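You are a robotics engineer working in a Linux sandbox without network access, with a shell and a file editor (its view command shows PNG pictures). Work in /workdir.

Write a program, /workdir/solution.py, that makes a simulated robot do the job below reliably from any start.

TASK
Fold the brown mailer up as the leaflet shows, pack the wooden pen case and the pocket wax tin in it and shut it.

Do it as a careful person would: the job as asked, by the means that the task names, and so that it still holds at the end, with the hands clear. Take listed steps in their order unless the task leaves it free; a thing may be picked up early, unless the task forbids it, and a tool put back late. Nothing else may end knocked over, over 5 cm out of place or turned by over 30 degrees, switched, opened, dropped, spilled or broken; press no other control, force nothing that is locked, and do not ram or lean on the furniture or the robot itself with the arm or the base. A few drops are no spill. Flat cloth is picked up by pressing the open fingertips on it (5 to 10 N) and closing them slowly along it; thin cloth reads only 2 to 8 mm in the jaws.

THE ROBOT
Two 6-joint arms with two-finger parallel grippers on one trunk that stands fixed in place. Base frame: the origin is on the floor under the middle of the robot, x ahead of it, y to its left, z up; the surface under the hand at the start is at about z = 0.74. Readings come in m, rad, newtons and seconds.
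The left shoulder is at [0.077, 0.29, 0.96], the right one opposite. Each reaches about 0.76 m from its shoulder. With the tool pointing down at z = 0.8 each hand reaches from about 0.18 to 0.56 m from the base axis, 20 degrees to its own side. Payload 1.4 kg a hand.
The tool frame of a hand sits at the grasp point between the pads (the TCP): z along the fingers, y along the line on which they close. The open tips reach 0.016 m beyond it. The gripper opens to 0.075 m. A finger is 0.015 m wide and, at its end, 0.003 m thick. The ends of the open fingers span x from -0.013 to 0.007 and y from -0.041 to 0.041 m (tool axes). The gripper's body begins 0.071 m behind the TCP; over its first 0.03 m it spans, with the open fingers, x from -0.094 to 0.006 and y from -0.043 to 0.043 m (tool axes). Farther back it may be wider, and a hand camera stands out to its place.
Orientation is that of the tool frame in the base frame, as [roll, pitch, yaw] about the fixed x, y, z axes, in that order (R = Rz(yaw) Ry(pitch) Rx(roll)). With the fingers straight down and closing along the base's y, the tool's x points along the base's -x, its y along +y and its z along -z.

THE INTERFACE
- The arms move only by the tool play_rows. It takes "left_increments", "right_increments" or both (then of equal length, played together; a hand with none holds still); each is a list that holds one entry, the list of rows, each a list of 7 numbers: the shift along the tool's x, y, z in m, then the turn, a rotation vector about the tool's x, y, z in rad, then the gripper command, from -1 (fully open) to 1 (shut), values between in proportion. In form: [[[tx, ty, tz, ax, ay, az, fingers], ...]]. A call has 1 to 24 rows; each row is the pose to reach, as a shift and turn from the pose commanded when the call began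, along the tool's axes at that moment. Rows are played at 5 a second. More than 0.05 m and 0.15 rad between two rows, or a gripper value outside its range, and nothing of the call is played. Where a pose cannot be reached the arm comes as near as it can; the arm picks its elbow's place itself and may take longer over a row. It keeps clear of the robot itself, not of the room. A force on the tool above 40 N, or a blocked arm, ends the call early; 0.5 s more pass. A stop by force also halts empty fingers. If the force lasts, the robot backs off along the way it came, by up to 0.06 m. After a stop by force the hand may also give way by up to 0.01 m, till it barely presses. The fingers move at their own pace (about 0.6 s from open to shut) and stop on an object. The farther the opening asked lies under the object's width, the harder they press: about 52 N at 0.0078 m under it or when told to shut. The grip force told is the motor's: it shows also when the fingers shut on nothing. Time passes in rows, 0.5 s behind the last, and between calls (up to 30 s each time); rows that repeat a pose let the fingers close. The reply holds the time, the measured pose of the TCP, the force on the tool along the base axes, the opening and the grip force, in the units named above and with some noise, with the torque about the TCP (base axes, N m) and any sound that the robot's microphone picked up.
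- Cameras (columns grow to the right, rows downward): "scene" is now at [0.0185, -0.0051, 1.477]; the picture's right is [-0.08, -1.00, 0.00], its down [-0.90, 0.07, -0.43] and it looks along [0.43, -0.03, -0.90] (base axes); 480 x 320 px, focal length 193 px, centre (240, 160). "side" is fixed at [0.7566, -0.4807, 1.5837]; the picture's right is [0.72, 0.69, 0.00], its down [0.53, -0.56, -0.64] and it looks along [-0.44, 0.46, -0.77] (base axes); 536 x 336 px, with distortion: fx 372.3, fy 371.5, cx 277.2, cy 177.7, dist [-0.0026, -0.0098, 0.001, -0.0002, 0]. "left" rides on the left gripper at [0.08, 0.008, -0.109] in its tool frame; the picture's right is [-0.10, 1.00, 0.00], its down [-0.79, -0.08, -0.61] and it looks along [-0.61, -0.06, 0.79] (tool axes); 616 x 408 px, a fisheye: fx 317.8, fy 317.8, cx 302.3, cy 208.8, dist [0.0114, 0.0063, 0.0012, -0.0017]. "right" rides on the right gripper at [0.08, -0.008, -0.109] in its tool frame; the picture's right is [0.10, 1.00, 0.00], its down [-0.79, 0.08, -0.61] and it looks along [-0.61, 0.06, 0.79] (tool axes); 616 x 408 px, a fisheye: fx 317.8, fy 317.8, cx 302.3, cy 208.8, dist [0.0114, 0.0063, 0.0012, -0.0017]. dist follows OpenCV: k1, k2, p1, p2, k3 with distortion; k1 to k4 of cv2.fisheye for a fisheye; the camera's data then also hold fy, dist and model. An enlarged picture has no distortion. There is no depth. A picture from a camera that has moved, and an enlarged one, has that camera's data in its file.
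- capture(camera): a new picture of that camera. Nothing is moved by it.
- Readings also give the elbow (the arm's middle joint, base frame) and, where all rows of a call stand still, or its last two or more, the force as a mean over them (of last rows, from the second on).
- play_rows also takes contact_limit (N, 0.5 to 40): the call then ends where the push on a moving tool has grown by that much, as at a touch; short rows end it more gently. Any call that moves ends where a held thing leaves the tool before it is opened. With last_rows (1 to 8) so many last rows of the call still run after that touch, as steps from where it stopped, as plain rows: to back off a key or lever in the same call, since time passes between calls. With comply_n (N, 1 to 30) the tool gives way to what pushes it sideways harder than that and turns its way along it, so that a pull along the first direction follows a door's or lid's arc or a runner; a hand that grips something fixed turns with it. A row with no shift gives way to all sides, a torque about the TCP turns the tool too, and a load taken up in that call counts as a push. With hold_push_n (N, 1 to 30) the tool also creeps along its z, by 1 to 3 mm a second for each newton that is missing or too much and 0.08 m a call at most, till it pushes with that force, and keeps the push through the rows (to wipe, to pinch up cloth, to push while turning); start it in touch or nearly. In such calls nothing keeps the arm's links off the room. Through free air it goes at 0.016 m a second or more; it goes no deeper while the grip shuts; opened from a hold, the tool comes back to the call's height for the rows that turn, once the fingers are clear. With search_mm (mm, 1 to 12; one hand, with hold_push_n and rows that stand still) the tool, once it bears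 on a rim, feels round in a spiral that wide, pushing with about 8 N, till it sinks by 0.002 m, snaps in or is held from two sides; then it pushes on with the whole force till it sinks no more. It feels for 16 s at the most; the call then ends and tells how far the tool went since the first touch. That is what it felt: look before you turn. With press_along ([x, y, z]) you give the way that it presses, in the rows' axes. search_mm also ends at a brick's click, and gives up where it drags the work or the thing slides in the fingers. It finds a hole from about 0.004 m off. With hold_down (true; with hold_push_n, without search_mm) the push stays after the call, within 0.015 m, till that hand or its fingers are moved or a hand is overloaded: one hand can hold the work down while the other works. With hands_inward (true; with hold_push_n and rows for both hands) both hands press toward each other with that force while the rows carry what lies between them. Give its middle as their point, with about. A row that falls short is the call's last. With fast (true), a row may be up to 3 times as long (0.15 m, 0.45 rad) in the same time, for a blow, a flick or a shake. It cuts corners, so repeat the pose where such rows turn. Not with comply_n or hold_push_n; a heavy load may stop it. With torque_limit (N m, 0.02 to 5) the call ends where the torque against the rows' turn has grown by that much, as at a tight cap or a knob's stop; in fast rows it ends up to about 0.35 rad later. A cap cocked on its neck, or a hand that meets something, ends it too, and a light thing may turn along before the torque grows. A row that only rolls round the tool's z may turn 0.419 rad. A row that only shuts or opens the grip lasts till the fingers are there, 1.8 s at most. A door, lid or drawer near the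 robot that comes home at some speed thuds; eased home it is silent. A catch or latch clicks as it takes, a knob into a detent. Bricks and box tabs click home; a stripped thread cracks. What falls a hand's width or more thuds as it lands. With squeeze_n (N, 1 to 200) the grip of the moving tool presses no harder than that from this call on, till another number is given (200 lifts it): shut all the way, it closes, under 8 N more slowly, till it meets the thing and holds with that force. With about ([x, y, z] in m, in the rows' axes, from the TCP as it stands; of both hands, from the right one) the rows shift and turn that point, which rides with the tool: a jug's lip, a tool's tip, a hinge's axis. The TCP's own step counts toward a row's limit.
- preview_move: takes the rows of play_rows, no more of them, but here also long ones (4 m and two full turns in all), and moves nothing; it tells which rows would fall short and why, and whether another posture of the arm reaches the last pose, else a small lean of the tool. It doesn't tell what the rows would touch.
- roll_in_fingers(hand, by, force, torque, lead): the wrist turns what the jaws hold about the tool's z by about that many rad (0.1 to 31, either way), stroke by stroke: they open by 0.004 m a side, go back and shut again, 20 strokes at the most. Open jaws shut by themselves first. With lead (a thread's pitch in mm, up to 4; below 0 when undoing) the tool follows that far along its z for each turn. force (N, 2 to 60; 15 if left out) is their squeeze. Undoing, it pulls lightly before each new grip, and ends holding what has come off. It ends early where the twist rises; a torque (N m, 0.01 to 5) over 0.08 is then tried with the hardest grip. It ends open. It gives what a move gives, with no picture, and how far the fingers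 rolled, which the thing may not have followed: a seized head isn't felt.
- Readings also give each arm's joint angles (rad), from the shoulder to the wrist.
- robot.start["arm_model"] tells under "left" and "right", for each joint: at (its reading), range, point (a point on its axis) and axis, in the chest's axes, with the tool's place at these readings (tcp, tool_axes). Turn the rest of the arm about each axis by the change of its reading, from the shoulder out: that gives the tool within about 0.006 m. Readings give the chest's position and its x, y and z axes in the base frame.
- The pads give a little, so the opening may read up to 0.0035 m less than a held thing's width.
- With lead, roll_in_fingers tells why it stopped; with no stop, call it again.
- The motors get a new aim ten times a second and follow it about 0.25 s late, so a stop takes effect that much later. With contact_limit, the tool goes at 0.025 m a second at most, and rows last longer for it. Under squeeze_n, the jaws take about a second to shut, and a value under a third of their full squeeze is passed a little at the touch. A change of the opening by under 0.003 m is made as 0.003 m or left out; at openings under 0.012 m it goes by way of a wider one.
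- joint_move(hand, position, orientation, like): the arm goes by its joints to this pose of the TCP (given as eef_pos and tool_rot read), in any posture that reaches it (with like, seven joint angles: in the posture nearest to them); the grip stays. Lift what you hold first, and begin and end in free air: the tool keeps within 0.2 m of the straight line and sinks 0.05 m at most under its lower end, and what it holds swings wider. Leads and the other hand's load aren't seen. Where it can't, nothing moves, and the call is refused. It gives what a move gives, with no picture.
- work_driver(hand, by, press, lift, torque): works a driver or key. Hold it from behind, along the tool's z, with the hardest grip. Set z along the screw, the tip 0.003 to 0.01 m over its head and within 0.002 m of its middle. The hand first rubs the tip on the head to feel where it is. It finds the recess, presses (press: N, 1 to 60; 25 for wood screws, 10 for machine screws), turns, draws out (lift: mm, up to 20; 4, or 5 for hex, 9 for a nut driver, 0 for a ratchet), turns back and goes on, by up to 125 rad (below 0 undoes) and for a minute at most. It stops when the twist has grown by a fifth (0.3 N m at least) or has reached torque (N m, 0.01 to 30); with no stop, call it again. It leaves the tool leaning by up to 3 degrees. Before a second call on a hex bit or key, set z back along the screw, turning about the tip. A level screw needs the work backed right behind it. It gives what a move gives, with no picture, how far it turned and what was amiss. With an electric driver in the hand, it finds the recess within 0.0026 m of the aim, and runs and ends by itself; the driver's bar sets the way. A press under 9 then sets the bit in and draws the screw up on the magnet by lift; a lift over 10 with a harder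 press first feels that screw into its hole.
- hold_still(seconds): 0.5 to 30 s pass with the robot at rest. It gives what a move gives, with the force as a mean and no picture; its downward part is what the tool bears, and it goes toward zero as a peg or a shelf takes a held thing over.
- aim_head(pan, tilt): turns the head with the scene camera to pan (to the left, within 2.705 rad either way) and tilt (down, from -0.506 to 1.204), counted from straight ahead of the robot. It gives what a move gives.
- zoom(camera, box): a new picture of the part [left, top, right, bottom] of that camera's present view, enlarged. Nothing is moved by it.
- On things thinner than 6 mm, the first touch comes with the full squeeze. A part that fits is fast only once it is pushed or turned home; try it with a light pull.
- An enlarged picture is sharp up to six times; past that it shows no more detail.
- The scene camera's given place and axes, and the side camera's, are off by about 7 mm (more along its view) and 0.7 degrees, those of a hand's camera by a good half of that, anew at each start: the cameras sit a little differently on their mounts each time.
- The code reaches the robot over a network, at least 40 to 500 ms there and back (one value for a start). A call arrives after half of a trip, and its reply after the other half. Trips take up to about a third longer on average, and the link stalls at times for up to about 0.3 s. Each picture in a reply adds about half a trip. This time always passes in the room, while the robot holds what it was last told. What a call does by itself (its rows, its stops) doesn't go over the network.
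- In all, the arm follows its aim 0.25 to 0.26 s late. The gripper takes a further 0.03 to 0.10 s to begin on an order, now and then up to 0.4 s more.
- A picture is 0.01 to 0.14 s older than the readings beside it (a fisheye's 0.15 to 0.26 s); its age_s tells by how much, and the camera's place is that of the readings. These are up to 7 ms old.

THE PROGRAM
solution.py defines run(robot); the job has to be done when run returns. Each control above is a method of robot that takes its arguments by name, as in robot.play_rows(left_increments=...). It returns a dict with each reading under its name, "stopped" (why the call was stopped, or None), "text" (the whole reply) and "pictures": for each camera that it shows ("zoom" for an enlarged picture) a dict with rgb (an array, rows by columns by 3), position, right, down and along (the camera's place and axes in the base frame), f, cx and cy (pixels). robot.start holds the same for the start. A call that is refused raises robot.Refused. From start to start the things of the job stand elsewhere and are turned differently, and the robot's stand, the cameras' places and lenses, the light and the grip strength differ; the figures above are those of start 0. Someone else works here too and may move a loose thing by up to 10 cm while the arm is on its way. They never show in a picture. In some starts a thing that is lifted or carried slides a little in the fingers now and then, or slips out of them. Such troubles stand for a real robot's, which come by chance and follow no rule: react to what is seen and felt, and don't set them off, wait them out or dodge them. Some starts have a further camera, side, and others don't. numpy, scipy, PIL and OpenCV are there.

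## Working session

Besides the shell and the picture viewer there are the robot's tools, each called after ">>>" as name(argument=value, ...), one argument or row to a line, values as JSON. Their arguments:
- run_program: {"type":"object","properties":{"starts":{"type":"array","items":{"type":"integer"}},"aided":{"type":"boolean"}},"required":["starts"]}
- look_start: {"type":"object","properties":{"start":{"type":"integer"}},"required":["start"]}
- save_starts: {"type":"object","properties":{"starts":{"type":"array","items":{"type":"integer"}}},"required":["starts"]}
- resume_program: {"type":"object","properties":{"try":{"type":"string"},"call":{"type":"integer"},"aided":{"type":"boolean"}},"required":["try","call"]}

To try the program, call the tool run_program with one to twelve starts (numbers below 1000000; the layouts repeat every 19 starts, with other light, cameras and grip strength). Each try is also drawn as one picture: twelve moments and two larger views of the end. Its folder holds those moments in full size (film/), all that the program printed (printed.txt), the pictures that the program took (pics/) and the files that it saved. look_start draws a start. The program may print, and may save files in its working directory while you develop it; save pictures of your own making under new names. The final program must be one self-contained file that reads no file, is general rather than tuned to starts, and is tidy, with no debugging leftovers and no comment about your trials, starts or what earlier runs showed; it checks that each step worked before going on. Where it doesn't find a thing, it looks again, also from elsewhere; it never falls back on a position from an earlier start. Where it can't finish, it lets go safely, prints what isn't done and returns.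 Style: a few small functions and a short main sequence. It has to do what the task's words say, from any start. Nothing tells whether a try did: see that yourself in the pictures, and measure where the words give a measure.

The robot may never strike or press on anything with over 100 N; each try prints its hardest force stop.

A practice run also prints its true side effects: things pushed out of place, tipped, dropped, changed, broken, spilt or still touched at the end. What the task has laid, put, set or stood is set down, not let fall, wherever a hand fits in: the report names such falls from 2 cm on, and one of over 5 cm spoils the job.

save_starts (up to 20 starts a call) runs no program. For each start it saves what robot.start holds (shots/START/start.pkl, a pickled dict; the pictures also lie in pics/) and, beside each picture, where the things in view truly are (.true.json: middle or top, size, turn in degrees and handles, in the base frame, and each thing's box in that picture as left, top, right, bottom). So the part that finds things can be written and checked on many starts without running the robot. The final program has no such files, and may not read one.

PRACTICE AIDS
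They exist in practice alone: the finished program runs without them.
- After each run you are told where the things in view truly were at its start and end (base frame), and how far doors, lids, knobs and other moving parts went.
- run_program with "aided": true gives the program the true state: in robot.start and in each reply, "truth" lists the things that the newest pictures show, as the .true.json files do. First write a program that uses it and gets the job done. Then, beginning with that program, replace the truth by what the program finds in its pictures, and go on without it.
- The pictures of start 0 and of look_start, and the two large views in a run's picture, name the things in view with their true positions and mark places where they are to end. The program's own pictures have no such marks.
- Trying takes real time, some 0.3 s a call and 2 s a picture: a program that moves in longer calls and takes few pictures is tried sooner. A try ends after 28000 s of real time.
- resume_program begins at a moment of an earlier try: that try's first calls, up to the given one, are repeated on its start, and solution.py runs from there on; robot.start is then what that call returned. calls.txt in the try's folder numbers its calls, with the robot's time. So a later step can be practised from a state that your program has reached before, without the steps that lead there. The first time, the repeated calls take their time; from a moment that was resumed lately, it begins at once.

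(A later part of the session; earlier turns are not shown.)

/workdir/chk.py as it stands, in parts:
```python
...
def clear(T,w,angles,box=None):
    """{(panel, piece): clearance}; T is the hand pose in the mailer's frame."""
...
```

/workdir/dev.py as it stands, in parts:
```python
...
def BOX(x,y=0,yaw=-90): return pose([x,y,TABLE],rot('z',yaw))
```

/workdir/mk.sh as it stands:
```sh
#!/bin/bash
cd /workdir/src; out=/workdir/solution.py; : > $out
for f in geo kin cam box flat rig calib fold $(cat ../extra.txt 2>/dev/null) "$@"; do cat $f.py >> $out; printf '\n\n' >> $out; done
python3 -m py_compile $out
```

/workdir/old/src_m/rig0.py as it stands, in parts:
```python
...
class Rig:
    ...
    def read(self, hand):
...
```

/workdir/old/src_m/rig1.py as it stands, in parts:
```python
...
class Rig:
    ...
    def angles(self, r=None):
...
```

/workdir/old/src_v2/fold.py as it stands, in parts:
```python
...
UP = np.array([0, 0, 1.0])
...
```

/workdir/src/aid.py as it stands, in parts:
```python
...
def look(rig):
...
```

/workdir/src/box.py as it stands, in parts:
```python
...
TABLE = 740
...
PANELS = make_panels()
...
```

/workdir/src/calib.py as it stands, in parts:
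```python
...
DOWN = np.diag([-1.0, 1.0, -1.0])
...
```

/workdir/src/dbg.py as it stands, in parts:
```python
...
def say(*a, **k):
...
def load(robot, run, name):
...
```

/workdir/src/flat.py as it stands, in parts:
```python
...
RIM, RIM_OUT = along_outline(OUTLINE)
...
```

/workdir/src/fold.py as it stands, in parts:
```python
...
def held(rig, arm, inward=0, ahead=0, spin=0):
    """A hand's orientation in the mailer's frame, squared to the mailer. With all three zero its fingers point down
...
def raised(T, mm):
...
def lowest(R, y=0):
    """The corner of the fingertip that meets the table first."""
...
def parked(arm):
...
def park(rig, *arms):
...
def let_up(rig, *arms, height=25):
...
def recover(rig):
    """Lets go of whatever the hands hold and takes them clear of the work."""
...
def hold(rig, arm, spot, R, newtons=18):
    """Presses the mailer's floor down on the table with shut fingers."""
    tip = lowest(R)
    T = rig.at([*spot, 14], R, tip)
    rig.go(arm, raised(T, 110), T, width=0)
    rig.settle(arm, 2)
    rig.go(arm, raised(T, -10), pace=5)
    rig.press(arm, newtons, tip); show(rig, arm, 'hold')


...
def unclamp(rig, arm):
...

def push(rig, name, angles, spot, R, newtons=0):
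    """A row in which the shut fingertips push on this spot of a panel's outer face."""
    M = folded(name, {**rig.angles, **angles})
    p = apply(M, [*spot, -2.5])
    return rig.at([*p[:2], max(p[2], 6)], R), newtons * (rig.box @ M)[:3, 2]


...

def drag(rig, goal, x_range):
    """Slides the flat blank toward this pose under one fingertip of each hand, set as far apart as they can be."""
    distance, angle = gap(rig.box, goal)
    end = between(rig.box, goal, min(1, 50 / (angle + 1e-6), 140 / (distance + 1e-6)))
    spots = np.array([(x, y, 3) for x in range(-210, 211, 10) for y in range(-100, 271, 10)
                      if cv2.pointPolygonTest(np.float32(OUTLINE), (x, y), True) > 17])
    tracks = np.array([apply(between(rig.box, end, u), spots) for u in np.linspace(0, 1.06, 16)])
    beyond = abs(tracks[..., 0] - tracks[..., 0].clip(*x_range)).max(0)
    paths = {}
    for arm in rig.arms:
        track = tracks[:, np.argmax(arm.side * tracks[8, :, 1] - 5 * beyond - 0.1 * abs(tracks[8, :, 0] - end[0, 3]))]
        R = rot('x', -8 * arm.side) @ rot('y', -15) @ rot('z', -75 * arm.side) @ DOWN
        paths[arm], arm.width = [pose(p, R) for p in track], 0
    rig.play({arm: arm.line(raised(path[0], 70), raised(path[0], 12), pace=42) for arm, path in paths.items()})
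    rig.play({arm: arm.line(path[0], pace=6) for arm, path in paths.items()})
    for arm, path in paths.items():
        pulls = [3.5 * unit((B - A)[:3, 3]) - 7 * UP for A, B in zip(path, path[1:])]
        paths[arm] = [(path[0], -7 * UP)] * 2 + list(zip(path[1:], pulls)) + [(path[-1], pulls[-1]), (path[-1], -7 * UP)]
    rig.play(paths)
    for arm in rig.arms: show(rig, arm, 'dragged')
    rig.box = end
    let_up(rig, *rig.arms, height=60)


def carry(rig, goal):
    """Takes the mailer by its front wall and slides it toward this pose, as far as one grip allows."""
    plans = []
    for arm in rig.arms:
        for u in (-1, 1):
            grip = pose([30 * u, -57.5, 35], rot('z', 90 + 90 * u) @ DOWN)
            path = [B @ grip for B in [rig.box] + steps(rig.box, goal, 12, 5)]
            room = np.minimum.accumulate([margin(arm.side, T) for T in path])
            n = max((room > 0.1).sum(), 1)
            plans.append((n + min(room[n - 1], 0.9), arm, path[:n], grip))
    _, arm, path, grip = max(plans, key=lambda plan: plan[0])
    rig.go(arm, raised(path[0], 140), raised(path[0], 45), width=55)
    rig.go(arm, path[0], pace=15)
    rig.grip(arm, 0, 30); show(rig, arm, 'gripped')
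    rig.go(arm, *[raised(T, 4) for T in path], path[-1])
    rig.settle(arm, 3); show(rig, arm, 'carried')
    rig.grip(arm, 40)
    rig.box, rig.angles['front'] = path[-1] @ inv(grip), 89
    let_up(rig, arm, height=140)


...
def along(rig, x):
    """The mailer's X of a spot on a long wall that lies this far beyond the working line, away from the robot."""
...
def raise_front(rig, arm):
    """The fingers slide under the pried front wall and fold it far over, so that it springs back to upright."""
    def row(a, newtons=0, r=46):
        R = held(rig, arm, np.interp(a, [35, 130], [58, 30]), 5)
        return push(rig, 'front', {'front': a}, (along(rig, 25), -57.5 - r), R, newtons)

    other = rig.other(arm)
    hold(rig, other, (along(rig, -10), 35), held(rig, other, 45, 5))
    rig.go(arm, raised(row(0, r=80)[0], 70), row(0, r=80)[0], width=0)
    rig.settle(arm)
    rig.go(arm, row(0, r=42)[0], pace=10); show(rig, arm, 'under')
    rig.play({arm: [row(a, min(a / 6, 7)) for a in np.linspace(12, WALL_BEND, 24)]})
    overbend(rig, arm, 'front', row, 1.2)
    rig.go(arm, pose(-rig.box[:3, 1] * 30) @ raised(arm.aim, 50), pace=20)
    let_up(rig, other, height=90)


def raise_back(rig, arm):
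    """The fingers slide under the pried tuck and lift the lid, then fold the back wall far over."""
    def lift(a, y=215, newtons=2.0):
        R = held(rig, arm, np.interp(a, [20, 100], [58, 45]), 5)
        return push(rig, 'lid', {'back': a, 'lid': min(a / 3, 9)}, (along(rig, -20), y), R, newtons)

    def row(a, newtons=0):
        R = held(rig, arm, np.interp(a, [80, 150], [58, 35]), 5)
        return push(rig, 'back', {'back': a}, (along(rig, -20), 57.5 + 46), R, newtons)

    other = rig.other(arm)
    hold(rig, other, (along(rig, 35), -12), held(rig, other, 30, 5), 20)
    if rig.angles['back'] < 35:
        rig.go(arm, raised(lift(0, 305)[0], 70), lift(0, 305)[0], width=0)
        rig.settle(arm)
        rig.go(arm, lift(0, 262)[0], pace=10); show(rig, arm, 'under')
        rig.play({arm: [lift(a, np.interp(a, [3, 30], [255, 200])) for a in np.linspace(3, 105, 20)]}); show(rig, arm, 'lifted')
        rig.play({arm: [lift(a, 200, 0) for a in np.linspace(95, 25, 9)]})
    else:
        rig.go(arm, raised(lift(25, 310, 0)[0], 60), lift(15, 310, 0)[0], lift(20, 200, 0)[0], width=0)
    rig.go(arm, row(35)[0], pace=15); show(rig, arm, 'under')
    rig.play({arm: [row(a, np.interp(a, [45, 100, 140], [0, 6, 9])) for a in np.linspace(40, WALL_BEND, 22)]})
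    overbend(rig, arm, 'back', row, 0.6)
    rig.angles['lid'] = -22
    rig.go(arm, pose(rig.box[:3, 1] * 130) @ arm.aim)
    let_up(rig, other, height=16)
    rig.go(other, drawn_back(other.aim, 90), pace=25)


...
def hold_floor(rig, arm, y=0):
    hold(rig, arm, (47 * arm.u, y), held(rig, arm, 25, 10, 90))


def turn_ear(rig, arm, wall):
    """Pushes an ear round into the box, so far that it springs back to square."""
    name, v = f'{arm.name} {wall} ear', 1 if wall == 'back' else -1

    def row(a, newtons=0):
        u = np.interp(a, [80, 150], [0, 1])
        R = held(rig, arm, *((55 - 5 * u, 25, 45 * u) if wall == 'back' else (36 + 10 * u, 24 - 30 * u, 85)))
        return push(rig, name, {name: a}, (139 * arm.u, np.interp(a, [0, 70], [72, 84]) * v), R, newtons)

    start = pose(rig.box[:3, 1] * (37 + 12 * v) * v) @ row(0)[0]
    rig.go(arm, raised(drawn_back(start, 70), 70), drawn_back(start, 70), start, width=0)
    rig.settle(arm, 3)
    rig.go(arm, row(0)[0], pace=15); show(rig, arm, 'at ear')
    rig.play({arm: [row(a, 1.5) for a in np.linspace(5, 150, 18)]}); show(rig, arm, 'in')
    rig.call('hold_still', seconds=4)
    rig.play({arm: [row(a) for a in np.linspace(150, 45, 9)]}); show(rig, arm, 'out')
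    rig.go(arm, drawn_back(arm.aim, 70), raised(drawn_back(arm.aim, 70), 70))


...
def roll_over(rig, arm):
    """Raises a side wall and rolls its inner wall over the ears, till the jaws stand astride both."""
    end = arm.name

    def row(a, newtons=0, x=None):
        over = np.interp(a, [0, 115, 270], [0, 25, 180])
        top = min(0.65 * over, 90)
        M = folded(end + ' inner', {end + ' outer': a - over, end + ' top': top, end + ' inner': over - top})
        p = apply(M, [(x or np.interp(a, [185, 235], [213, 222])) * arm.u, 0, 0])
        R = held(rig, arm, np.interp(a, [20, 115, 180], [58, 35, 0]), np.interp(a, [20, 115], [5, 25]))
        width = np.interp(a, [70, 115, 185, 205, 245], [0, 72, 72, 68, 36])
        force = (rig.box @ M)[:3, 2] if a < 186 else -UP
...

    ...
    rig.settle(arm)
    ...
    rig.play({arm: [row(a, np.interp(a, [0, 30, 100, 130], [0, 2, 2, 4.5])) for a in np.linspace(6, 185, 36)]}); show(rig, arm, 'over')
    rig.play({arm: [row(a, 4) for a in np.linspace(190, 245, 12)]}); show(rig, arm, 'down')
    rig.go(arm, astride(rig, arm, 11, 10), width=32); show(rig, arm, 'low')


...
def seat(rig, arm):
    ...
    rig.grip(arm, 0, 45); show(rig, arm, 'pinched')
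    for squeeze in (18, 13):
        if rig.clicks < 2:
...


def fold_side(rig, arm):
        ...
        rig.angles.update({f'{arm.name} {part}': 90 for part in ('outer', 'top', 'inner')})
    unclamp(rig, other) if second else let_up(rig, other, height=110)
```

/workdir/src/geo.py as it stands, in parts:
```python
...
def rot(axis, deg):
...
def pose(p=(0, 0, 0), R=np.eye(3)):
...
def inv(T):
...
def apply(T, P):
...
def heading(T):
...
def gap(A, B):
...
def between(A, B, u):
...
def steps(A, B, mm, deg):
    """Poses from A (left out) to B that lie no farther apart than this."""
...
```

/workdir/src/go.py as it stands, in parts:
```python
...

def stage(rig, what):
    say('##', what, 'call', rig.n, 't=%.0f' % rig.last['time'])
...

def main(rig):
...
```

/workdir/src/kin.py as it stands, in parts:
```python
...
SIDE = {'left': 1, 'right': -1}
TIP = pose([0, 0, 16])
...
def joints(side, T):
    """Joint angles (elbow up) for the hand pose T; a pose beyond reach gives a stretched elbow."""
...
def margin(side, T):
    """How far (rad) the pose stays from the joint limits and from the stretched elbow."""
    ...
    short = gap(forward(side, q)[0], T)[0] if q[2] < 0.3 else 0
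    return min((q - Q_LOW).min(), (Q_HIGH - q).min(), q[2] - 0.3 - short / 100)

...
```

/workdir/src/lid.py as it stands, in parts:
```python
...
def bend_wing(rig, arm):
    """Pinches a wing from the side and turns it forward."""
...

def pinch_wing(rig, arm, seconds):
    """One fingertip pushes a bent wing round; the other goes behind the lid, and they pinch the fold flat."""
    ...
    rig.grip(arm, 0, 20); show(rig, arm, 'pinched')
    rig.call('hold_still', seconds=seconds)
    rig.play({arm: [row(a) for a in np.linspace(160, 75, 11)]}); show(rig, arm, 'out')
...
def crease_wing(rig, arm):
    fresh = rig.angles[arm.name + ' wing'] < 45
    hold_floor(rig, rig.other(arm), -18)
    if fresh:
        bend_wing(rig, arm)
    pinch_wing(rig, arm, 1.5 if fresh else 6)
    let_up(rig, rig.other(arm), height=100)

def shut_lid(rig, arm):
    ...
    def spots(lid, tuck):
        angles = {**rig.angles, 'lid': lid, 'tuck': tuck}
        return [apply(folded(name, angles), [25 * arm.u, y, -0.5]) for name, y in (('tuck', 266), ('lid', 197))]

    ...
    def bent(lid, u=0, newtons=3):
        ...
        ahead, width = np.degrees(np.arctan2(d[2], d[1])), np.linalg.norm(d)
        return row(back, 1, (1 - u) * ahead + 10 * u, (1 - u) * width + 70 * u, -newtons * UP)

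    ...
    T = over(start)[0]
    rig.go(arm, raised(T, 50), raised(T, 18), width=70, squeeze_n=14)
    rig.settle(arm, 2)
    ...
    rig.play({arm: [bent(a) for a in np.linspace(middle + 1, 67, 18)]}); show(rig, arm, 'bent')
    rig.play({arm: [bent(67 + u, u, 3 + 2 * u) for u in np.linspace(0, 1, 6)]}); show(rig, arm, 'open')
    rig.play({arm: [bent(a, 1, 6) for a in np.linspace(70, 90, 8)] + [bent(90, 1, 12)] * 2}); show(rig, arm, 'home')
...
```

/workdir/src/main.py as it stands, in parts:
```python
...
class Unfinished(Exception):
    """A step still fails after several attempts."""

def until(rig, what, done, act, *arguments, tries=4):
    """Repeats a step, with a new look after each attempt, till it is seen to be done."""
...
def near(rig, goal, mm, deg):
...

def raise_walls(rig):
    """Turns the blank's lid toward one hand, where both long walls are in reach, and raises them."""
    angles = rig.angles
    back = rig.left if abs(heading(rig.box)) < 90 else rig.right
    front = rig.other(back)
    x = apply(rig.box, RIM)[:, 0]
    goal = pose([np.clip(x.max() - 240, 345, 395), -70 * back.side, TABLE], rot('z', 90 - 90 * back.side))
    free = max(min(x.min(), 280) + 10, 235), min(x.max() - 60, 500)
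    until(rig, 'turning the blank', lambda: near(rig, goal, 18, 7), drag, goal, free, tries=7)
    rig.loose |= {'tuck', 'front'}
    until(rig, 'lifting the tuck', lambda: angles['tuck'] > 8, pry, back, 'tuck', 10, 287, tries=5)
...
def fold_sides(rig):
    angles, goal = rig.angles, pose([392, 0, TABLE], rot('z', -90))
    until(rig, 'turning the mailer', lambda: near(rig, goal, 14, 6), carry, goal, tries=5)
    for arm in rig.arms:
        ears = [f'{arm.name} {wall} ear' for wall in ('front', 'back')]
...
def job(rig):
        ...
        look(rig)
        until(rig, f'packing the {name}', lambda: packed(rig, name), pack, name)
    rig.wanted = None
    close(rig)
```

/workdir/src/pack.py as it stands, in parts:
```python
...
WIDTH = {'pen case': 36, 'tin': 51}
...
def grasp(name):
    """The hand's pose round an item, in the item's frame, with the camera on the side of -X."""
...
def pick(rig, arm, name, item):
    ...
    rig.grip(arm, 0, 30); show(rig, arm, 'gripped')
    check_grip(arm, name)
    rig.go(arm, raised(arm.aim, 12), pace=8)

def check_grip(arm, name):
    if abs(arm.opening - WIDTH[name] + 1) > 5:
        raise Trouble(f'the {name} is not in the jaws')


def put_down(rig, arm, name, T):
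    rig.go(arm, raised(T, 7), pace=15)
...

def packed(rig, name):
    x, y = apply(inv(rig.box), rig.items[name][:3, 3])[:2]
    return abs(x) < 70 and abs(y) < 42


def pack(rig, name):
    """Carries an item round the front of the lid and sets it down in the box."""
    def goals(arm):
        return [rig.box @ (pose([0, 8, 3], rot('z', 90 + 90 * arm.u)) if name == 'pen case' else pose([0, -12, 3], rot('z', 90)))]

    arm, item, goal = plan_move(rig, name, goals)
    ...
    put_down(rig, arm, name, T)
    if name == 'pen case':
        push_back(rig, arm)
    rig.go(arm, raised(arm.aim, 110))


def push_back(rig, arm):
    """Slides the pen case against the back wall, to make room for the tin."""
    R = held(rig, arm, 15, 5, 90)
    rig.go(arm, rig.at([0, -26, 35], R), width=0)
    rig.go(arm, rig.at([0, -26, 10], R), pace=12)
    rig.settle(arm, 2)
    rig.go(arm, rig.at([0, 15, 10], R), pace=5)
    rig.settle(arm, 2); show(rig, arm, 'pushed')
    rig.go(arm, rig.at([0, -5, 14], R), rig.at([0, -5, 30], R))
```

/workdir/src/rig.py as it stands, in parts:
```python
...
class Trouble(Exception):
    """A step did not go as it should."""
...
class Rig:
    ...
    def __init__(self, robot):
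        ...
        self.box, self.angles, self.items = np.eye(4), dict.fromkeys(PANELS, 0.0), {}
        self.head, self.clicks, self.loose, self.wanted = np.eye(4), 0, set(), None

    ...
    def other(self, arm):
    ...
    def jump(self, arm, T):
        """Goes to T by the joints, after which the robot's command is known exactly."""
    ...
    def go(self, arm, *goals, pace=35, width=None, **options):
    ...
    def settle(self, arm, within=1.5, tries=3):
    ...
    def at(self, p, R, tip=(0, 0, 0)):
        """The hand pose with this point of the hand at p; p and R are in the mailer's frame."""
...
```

```bash
cd /workdir && cp -r src old/src_v3 && python3 - <<'E'
import re
def sub(f,a,b):
    s=open(f).read(); assert s.count(a)==1,(f,a,s.count(a)); open(f,'w').write(s.replace(a,b))
f='src/fold.py'
sub(f,'''    """Presses the mailer's floor down on the table with shut fingers."""
    tip = lowest(R)
    T = rig.at([*spot, 14], R, tip)
''','''    """Presses down on this spot of the mailer with shut fingers."""
    tip = lowest(R)
    T = rig.at(spot + 11 * UP, R, tip)
''')
sub(f,"(along(rig, -10), 35)","(along(rig, -10), 35, 3)")
sub(f,"(along(rig, 35), -12)","(along(rig, 35), -12, 3)")
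sub(f,"(47 * arm.u, y), held","(47 * arm.u, y, 3), held")
sub(f,'''def drag(rig, goal, x_range):
    """Slides the flat blank toward this pose under one fingertip of each hand, set as far apart as they can be."""
    distance, angle = gap(rig.box, goal)
    end = between(rig.box, goal, min''','''def drag(rig):
    """Slides the flat blank toward its goal under one fingertip of each hand, set as far apart as they can be."""
    distance, angle = gap(rig.box, rig.goal)
    end = between(rig.box, rig.goal, min''')
sub(f,"clip(*x_range)","clip(*rig.free)")
sub(f,'''def carry(rig, goal):
    """Takes the mailer by its front wall and slides it toward this pose, as far as one grip allows."""
    plans = []
    for arm in rig.arms:
        for u in (-1, 1):
            grip = pose([30 * u, -57.5, 35], rot('z', 90 + 90 * u) @ DOWN)
            path = [B @ grip for B in [rig.box] + steps(rig.box, goal, 12, 5)]
''','''def carry(rig):
    """Takes the mailer by its front wall and slides it toward its goal, as far as one grip allows."""
    plans = []
    for arm in [arm for arm in rig.arms if rig.box[1, 1] * arm.side < 0.3]:
        for u in (-1, 1):
            grip = pose([30 * u, -57.5, 35], rot('z', 90 + 90 * u) @ DOWN)
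            path = [B @ grip for B in [rig.box] + steps(rig.box, rig.goal, 12, 5)]
''')
sub(f,'''    rig.grip(arm, 0, 30); show(rig, arm, 'gripped')
    rig.go(arm, *[raised''','''    rig.grip(arm, 0, 30); show(rig, arm, 'gripped')
    check_grip(arm, 3, 'front wall')
    rig.go(arm, *[raised''')
sub(f,'''def push(rig, name''','''def check_grip(arm, width, name):
    if abs(arm.opening - width + 1) > min(5, width / 2):
        raise Trouble(f'the {name} is not in the jaws')


def push(rig, name''')
sub(f,"for squeeze in (18, 13):","for squeeze in (13, 16, 13):")
sub(f,'''    unclamp(rig, other) if second else let_up(rig, other, height=110)
''','''    unclamp(rig, other) if second else let_up(rig, other, height=110)
    if rig.clicks:
        park(rig, other)
        hold(rig, arm, (96 * arm.u, 0, 64), held(rig, arm, 0, 0, 90), 22)
        let_up(rig, arm, height=60); show(rig, arm, 'topped')
''')
f='src/pack.py'
sub(f,'''def check_grip(arm, name):
    if abs(arm.opening - WIDTH[name] + 1) > 5:
        raise Trouble(f'the {name} is not in the jaws')


''','')
s=open(f).read().replace('check_grip(arm, name)','check_grip(arm, WIDTH[name], name)'); open(f,'w').write(s)
sub(f,'''show(rig, arm, 'down')
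''','''show(rig, arm, 'down')
    rig.go(arm, raised(T, max((arm.now() - T)[2, 3], 0)))
''')
sub(f,'''def packed(rig, name):
    x, y = apply(inv(rig.box), rig.items[name][:3, 3])[:2]
    return abs(x) < 70 and abs(y) < 42
''','''def in_box(rig, name):
    return apply(inv(rig.box), rig.items[name][:3, 3])


def packed(rig, name):
    x, y, z = in_box(rig, name)
    return abs(x) < 70 and abs(y) < 42
''')
sub(f,'''        return [rig.box @ (pose([0, 8, 3], rot('z', 90 + 90 * arm.u)) if name == 'pen case' else pose([0, -12, 3], rot('z', 90)))]
''','''        return [rig.box @ (pose([0, 2, 3], rot('z', 90 + 90 * arm.u)) if name == 'pen case' else pose([0, -18, 3], rot('z', 90)))]
''')
sub(f,'''    if name == 'pen case':
        push_back(rig, arm)
''','')
s=open(f).read(); s=s[:s.index('def push_back')]+'''def push_back(rig, arm):
    """Slides the pen case against the back wall, to make room for the tin."""
    R = held(rig, arm, 15, 5, 90)
    x, y, _ = in_box(rig, 'pen case')
    start = rig.at([x, max(y - 29, -32), 11], R)
    rig.go(arm, raised(start, 110), raised(start, 25), width=0)
    rig.settle(arm, 2)
    rig.go(arm, start, pace=12)
    rig.go(arm, rig.at([x, 19, 11], R), pace=5)
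    rig.settle(arm, 2); show(rig, arm, 'pushed')
    rig.go(arm, rig.at([x, -5, 14], R), rig.at([x, -5, 120], R))
'''; open(f,'w').write(s)
f='src/lid.py'
sub(f,"('tuck', 266)","('tuck', 264)")
sub(f,'''        return row(back, 1, (1 - u) * ahead + 10 * u, (1 - u) * width + 70 * u, -newtons * UP)''',
'''        ahead, width = np.interp(u, [0, 0.5, 1], [ahead, 15, 8]), np.interp(u, [0, 0.5, 1], [width, 44, 70])
        return row(back, 1, ahead, width, -newtons * UP)''')
sub(f,"[bent(67 + u, u, 3 + 2 * u) for u in np.linspace(0, 1, 6)]","[bent(67 + 2 * u, u, 3 + 2 * u) for u in np.linspace(0, 1, 9)]")
sub(f,"rig.go(arm, raised(T, 50), raised(T, 18), width=70","rig.go(arm, pose(rig.box[:3, 1] * -50) @ raised(T, 40), raised(T, 20), width=70")
sub(f,'''def pinch_wing(rig, arm, seconds):''','''def pinch_wing(rig, arm):''')
sub(f,"seconds=seconds","seconds=4")
sub(f,'''    fresh = rig.angles[arm.name + ' wing'] < 45
    hold_floor(rig, rig.other(arm), -18)
    if fresh:
        bend_wing(rig, arm)
    pinch_wing(rig, arm, 1.5 if fresh else 6)
''','''    hold_floor(rig, rig.other(arm), -22)
    if rig.angles[arm.name + ' wing'] < 45:
        bend_wing(rig, arm)
    pinch_wing(rig, arm)
''')
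f='src/main.py'
s=open(f).read()
a,b=s.index('def until'),s.index('def raise_walls')
s=s[:a]+'''def attempt(rig, what, act, *arguments):
    stage(rig, what)
    try:
        act(rig, *arguments)
        park(rig)
    except (Trouble, rig.robot.Refused) as trouble:
        say('TROUBLE', trouble)
        recover(rig)
    look(rig)


def bring(rig):
    """Slides the mailer to the place where it is worked on, if it isn't there."""
    for _ in range(8):
        distance, angle = gap(rig.box, rig.box if rig.goal is None else rig.goal)
        if distance < 16 and angle < 6:
            return
        attempt(rig, 'moving', carry if rig.angles['front'] > 70 else drag)
    raise Unfinished('moving the mailer into reach')


def until(rig, what, done, act, *arguments, tries=4):
    """Repeats a step, with a new look after each attempt, till it is seen to be done."""
    for _ in range(tries):
        if done():
            return
        bring(rig)
        attempt(rig, what, act, *arguments)
    if not done():
        raise Unfinished(what)


'''+s[b:]
open(f,'w').write(s)
sub(f,'''    x = apply(rig.box, RIM)[:, 0]
    goal = pose([np.clip(x.max() - 240, 345, 395), -70 * back.side, TABLE], rot('z', 90 - 90 * back.side))
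    free = max(min(x.min(), 280) + 10, 235), min(x.max() - 60, 500)
    until(rig, 'turning the blank', lambda: near(rig, goal, 18, 7), drag, goal, free, tries=7)
''','''    if once(rig, 'R'):
        x = apply(rig.box, RIM)[:, 0]
        rig.goal = pose([np.clip(x.max() - 240, 345, 395), -70 * back.side, TABLE], rot('z', 90 - 90 * back.side))
        rig.free = max(min(x.min(), 280) + 10, 235), min(x.max() - 60, 500)
''')
sub(f,'''    angles, goal = rig.angles, pose([392, 0, TABLE], rot('z', -90))
    until(rig, 'turning the mailer', lambda: near(rig, goal, 14, 6), carry, goal, tries=5)
''','''    angles = rig.angles
    if once(rig, 'S'): rig.goal = pose([392, 0, TABLE], rot('z', -90))
''')
sub(f,'''        until(rig, f'packing the {name}', lambda: packed(rig, name), pack, name)
''','''        until(rig, f'packing the {name}', lambda: packed(rig, name), pack, name)
        until(rig, 'making room for the tin', lambda: in_box(rig, 'pen case')[1] > 30, push_back, rig.right)
''')
sub('src/rig.py',"self.head, self.clicks, self.loose, self.wanted = np.eye(4), 0, set(), None","self.head, self.clicks, self.loose, self.wanted, self.goal = np.eye(4), 0, set(), None, None")
sub('src/go.py',"def stage(",'''def once(rig, what):
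    new = what not in rig.finished
    rig.finished.add(what)
    return new


def stage(''')
E
cat > fake.py <<'E'
"""Runs steps on a stand-in that follows every aim exactly; tells how far poses had to be leaned and the least margin."""
exec(open('/workdir/dev.py').read())
for f in ('pack','lid'): exec(open(f'/workdir/src/{f}.py').read())
show=say=lambda *a,**k:None
REC=[]; _reach=reachable
def reachable(side,T):
    U=_reach(side,T); REC.append((side,gap(T,U)[1],margin(side,U),U)); return U
class FA(Arm):
    def __init__(s,name):
        s.name,s.side,s.u=name,SIDE[name],-SIDE[name]; s.zero=np.zeros(6); s.width=75; s.lead,s.trim=np.zeros((2,6)); s.force,s.point=np.zeros((2,3)); s.aim=parked(s); s.q=joints(s.side,s.aim); s.opening=60
    def now(s): return s.aim
class FR(Rig):
    def __init__(s,box,**angles):
        s.left,s.right=s.arms=[FA(n) for n in SIDE]; s.box=box; s.angles=dict.fromkeys(PANELS,0.0); s.angles.update(angles); s.clicks=0; s.items={}
    def send(s,*a): s.clicks+=2
    def call(s,*a,**k): pass
check_grip=lambda *a:None
look_closely=lambda rig,arm,name,item:item
look_in_hand=lambda rig,arm,name:grasp(name)
def trial(f,box,angles,*args,items={}):
    r=FR(box,**angles); r.items=dict(items); REC.clear(); f(r,*[getattr(r,a) if a in SIDE else a for a in args]); return max(x[1] for x in REC),min(x[2] for x in REC),r
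WALLS={'front':88,'back':84,'lid':-10,'tuck':17}
EARS={**WALLS,**{f'{e} {w} ear':88 for e in SIDE for w in ('front','back')}}
SIDES={**EARS,'back':89,**{f'{e} {w}':90 for e in SIDE for w in ('outer','top','inner')}}
TUCK={**SIDES,'lid':-20,'tuck':62}
WINGS={**TUCK,'lid':-24,'left wing':100,'right wing':100}
if __name__=='__main__':
    for tag,f,ang,args in [('ears',turn_ears,WALLS,('left',)),('rock',rock,EARS,('left',)),('side',fold_side,EARS,('left',)),('side2',fold_side,{**EARS,'left outer':90},('right',)),('tuck',crease_tuck,SIDES,('left',)),('wing',crease_wing,TUCK,('left',)),('shut',shut_lid,WINGS,('right',))]:
        out=[]
        for x in (360,375,390,405):
            w=[trial(f,BOX(x,y,-90+a),ang,*args)[:2] for y,a in ((-10,-5),(10,5),(-10,5),(10,-5))]
            out.append('x%d lean %2.0f m %.2f'%(x,max(v[0] for v in w),min(v[1] for v in w)))
        print(tag.ljust(6),' | '.join(out))
    for yaw in (0,180):
        for x in (345,395):
            r=FR(BOX(x,70 if yaw else -70,yaw),**WALLS); r.goal=BOX(392)
            o=[]
            for k in range(4):
                carry(r); park(r); o.append('%s %d,%d,%d'%(REC[-1][0],*r.box[:2,3],heading(r.box)))
                if gap(r.box,r.goal)[1]<1: break
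            print(yaw,x,o)
E
time python3 fake.py
```

```text
ears   x360 lean  8 m 0.10 | x375 lean  6 m 0.10 | x390 lean  3 m 0.10 | x405 lean  1 m 0.11
rock   x360 lean  0 m 0.35 | x375 lean  0 m 0.33 | x390 lean  0 m 0.31 | x405 lean  0 m 0.28
side   x360 lean  3 m 0.10 | x375 lean  4 m 0.11 | x390 lean  6 m 0.10 | x405 lean  7 m 0.11
side2  x360 lean  0 m 0.24 | x375 lean  0 m 0.22 | x390 lean  0 m 0.19 | x405 lean  0 m 0.15
tuck   x360 lean  0 m 0.35 | x375 lean  0 m 0.35 | x390 lean  0 m 0.35 | x405 lean  0 m 0.35
wing   x360 lean  4 m 0.12 | x375 lean  4 m 0.12 | x390 lean  5 m 0.11 | x405 lean  5 m 0.11
shut   x360 lean  0 m 0.37 | x375 lean  0 m 0.37 | x390 lean  0 m 0.35 | x405 lean  0 m 0.29
0 345 ['-1 378,-19,-64', '-1 392,0,-90']
0 395 ['-1 392,-15,-70', '-1 392,0,-90']
180 345 ['1 379,18,-113', '1 392,0,-90']
180 395 ['1 392,18,-113', '1 392,0,-90']
real	0m10.846s
user	0m10.870s
sys	0m0.080s
```

```bash
cd /workdir && cat > t7.py <<'E'
exec(open('/workdir/fake.py').read().split("if __name__")[0])
for n in (363,431,486,504,529,535):
    d,arms=pickle.load(open(f'runs/062_start3/state_{n}.pkl','rb'))
    print(n,d['box'][:2,3],'%.0f'%heading(d['box']),[(np.round(gap(a['sent']@TIP,a['read']),1),a['trim']*1000) for a in arms])
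d,arms=pickle.load(open(f'runs/062_start3/state_529.pkl','rb'))
print(arms[1]['zero']*1000)
_,_,r=trial(shut_lid,d['box'],d['angles'],'right')
for s,l,m,U in REC[:20]: print('%.0f %.2f'%(l,m),U[:3,3],joints(s,U).round(2).tolist())
E
python3 t7.py; sed -n 583,592p runs/062_start3/calls.txt
```

```text
363 [406.3  -1.7] -88 [(array([5.7, 1.5]), array([0., 0., 0., 0., 0., 0.])), (array([4.4, 1.8]), array([ 0.,  0.,  0.,  0., -0.,  0.]))]
431 [413.3  -3.9] -88 [(array([6.5, 3.4]), array([0., 0., 0., 0., 0., 0.])), (array([3.3, 1.7]), array([0., 0., 0., 0., 0., 0.]))]
486 [415.3  -1.9] -88 [(array([5.2, 2.9]), array([ 0.,  0., -0.,  0.,  0.,  0.])), (array([4.2, 1.2]), array([0., 0., 0., 0., 0., 0.]))]
504 [416.3  -1.9] -88 [(array([9.3, 2.9]), array([ 0.,  0.,  0.,  0.,  0., -0.])), (array([5. , 1.2]), array([0., 0., 0., 0., 0., 0.]))]
529 [416.3  -3.9] -89 [(array([3.6, 1.4]), array([ 0.,  0., -0.,  0.,  0.,  0.])), (array([7.5, 3. ]), array([0., 0., 0., 0., 0., 0.]))]
535 [416.3  -3.9] -89 [(array([2.3, 2.3]), array([0., 0., 0., 0., 0., 0.])), (array([2.5, 1.6]), array([0., 0., 0., 0., 0., 0.]))]
[ -8.5  -6.2   9.9  30.9  44.8 -37.5]
0 0.37 [ 304.8 -370.9  934.2] [-0.23, 0.06, 1.88, 1.17, 1.56, -0.36]
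0 0.38 [ 319.6 -341.8  938.4] [-0.12, 0.05, 1.86, 1.15, 1.55, -0.36]
0 0.40 [ 334.4 -312.6  942.6] [-0.01, 0.05, 1.84, 1.13, 1.54, -0.38]
0 0.43 [ 349.2 -283.5  946.9] [0.09, 0.07, 1.81, 1.11, 1.54, -0.4]
0 0.45 [ 364.  -254.4  951.1] [0.19, 0.09, 1.76, 1.09, 1.54, -0.43]
0 0.47 [ 378.8 -225.3  955.3] [0.27, 0.13, 1.71, 1.07, 1.53, -0.47]
0 0.48 [ 393.5 -196.2  959.5] [0.34, 0.17, 1.65, 1.05, 1.53, -0.52]
0 0.50 [ 408.3 -167.   963.7] [0.41, 0.22, 1.58, 1.04, 1.52, -0.58]
0 0.51 [ 423.1 -137.9  967.9] [0.46, 0.28, 1.5, 1.03, 1.52, -0.65]
0 0.51 [ 437.9 -108.8  972.1] [0.51, 0.34, 1.41, 1.02, 1.51, -0.73]
0 0.51 [452.7 -79.7 976.4] [0.55, 0.41, 1.3, 1.03, 1.49, -0.81]
0 0.49 [467.5 -50.6 980.6] [0.58, 0.49, 1.18, 1.04, 1.47, -0.9]
0 0.46 [482.3 -21.4 984.8] [0.61, 0.59, 1.03, 1.08, 1.45, -1.0]
0 0.43 [507.3 -21.1 974.8] [0.58, 0.7, 0.89, 1.11, 1.44, -1.03]
0 0.37 [532.3 -20.8 964.8] [0.56, 0.83, 0.7, 1.17, 1.43, -1.05]
0 0.41 [532.3 -20.8 958.1] [0.56, 0.81, 0.75, 1.13, 1.43, -1.05]
0 0.44 [532.3 -20.8 951.5] [0.56, 0.8, 0.8, 1.09, 1.43, -1.05]
0 0.47 [532.3 -20.8 944.8] [0.56, 0.79, 0.84, 1.06, 1.43, -1.05]
0 0.47 [532.3 -20.8 944.8] [0.56, 0.79, 0.84, 1.06, 1.43, -1.05]
0 0.51 [523.7 -20.9 944.6] [0.56, 0.75, 0.93, 1.02, 1.43, -1.04]
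```

```bash
cd /workdir && python3 - <<'E'
def sub(f,a,b):
    s=open(f).read(); assert s.count(a)==1,(f,a,s.count(a)); open(f,'w').write(s.replace(a,b))
sub('src/kin.py',"q[2] - 0.3 - short / 100","q[2] - 0.55 - short / 100")
sub('src/main.py',"pose([392, 0","pose([388, 0")
sub('src/main.py',"""        park(rig)
    except""","""        park(rig)
        for arm in rig.arms:
            rig.jump(arm, parked(arm))
    except""")
E
cat > sub.py <<'E'
def sub(f,a,b):
    f='/workdir/src/'+f+'.py'; s=open(f).read(); assert s.count(a)==1,(f,a,s.count(a)); open(f,'w').write(s.replace(a,b))
E
python3 fake.py; ./mk.sh dbg aid go
```

```text
ears   x360 lean  8 m 0.10 | x375 lean  6 m 0.10 | x390 lean  3 m 0.10 | x405 lean  1 m 0.11
rock   x360 lean  0 m 0.35 | x375 lean  0 m 0.33 | x390 lean  0 m 0.31 | x405 lean  0 m 0.28
side   x360 lean  3 m 0.10 | x375 lean  4 m 0.11 | x390 lean  6 m 0.10 | x405 lean  7 m 0.11
side2  x360 lean  0 m 0.24 | x375 lean  0 m 0.22 | x390 lean  0 m 0.19 | x405 lean  0 m 0.15
tuck   x360 lean  0 m 0.35 | x375 lean  0 m 0.35 | x390 lean  0 m 0.35 | x405 lean  0 m 0.35
wing   x360 lean  4 m 0.12 | x375 lean  4 m 0.12 | x390 lean  5 m 0.11 | x405 lean  5 m 0.11
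shut   x360 lean  0 m 0.37 | x375 lean  0 m 0.37 | x390 lean  0 m 0.24 | x405 lean  1 m 0.13
0 345 ['-1 378,-19,-64', '-1 392,0,-90']
0 395 ['-1 392,-15,-70', '-1 392,0,-90']
180 345 ['1 379,18,-113', '1 392,0,-90']
180 395 ['1 392,18,-113', '1 392,0,-90']
```

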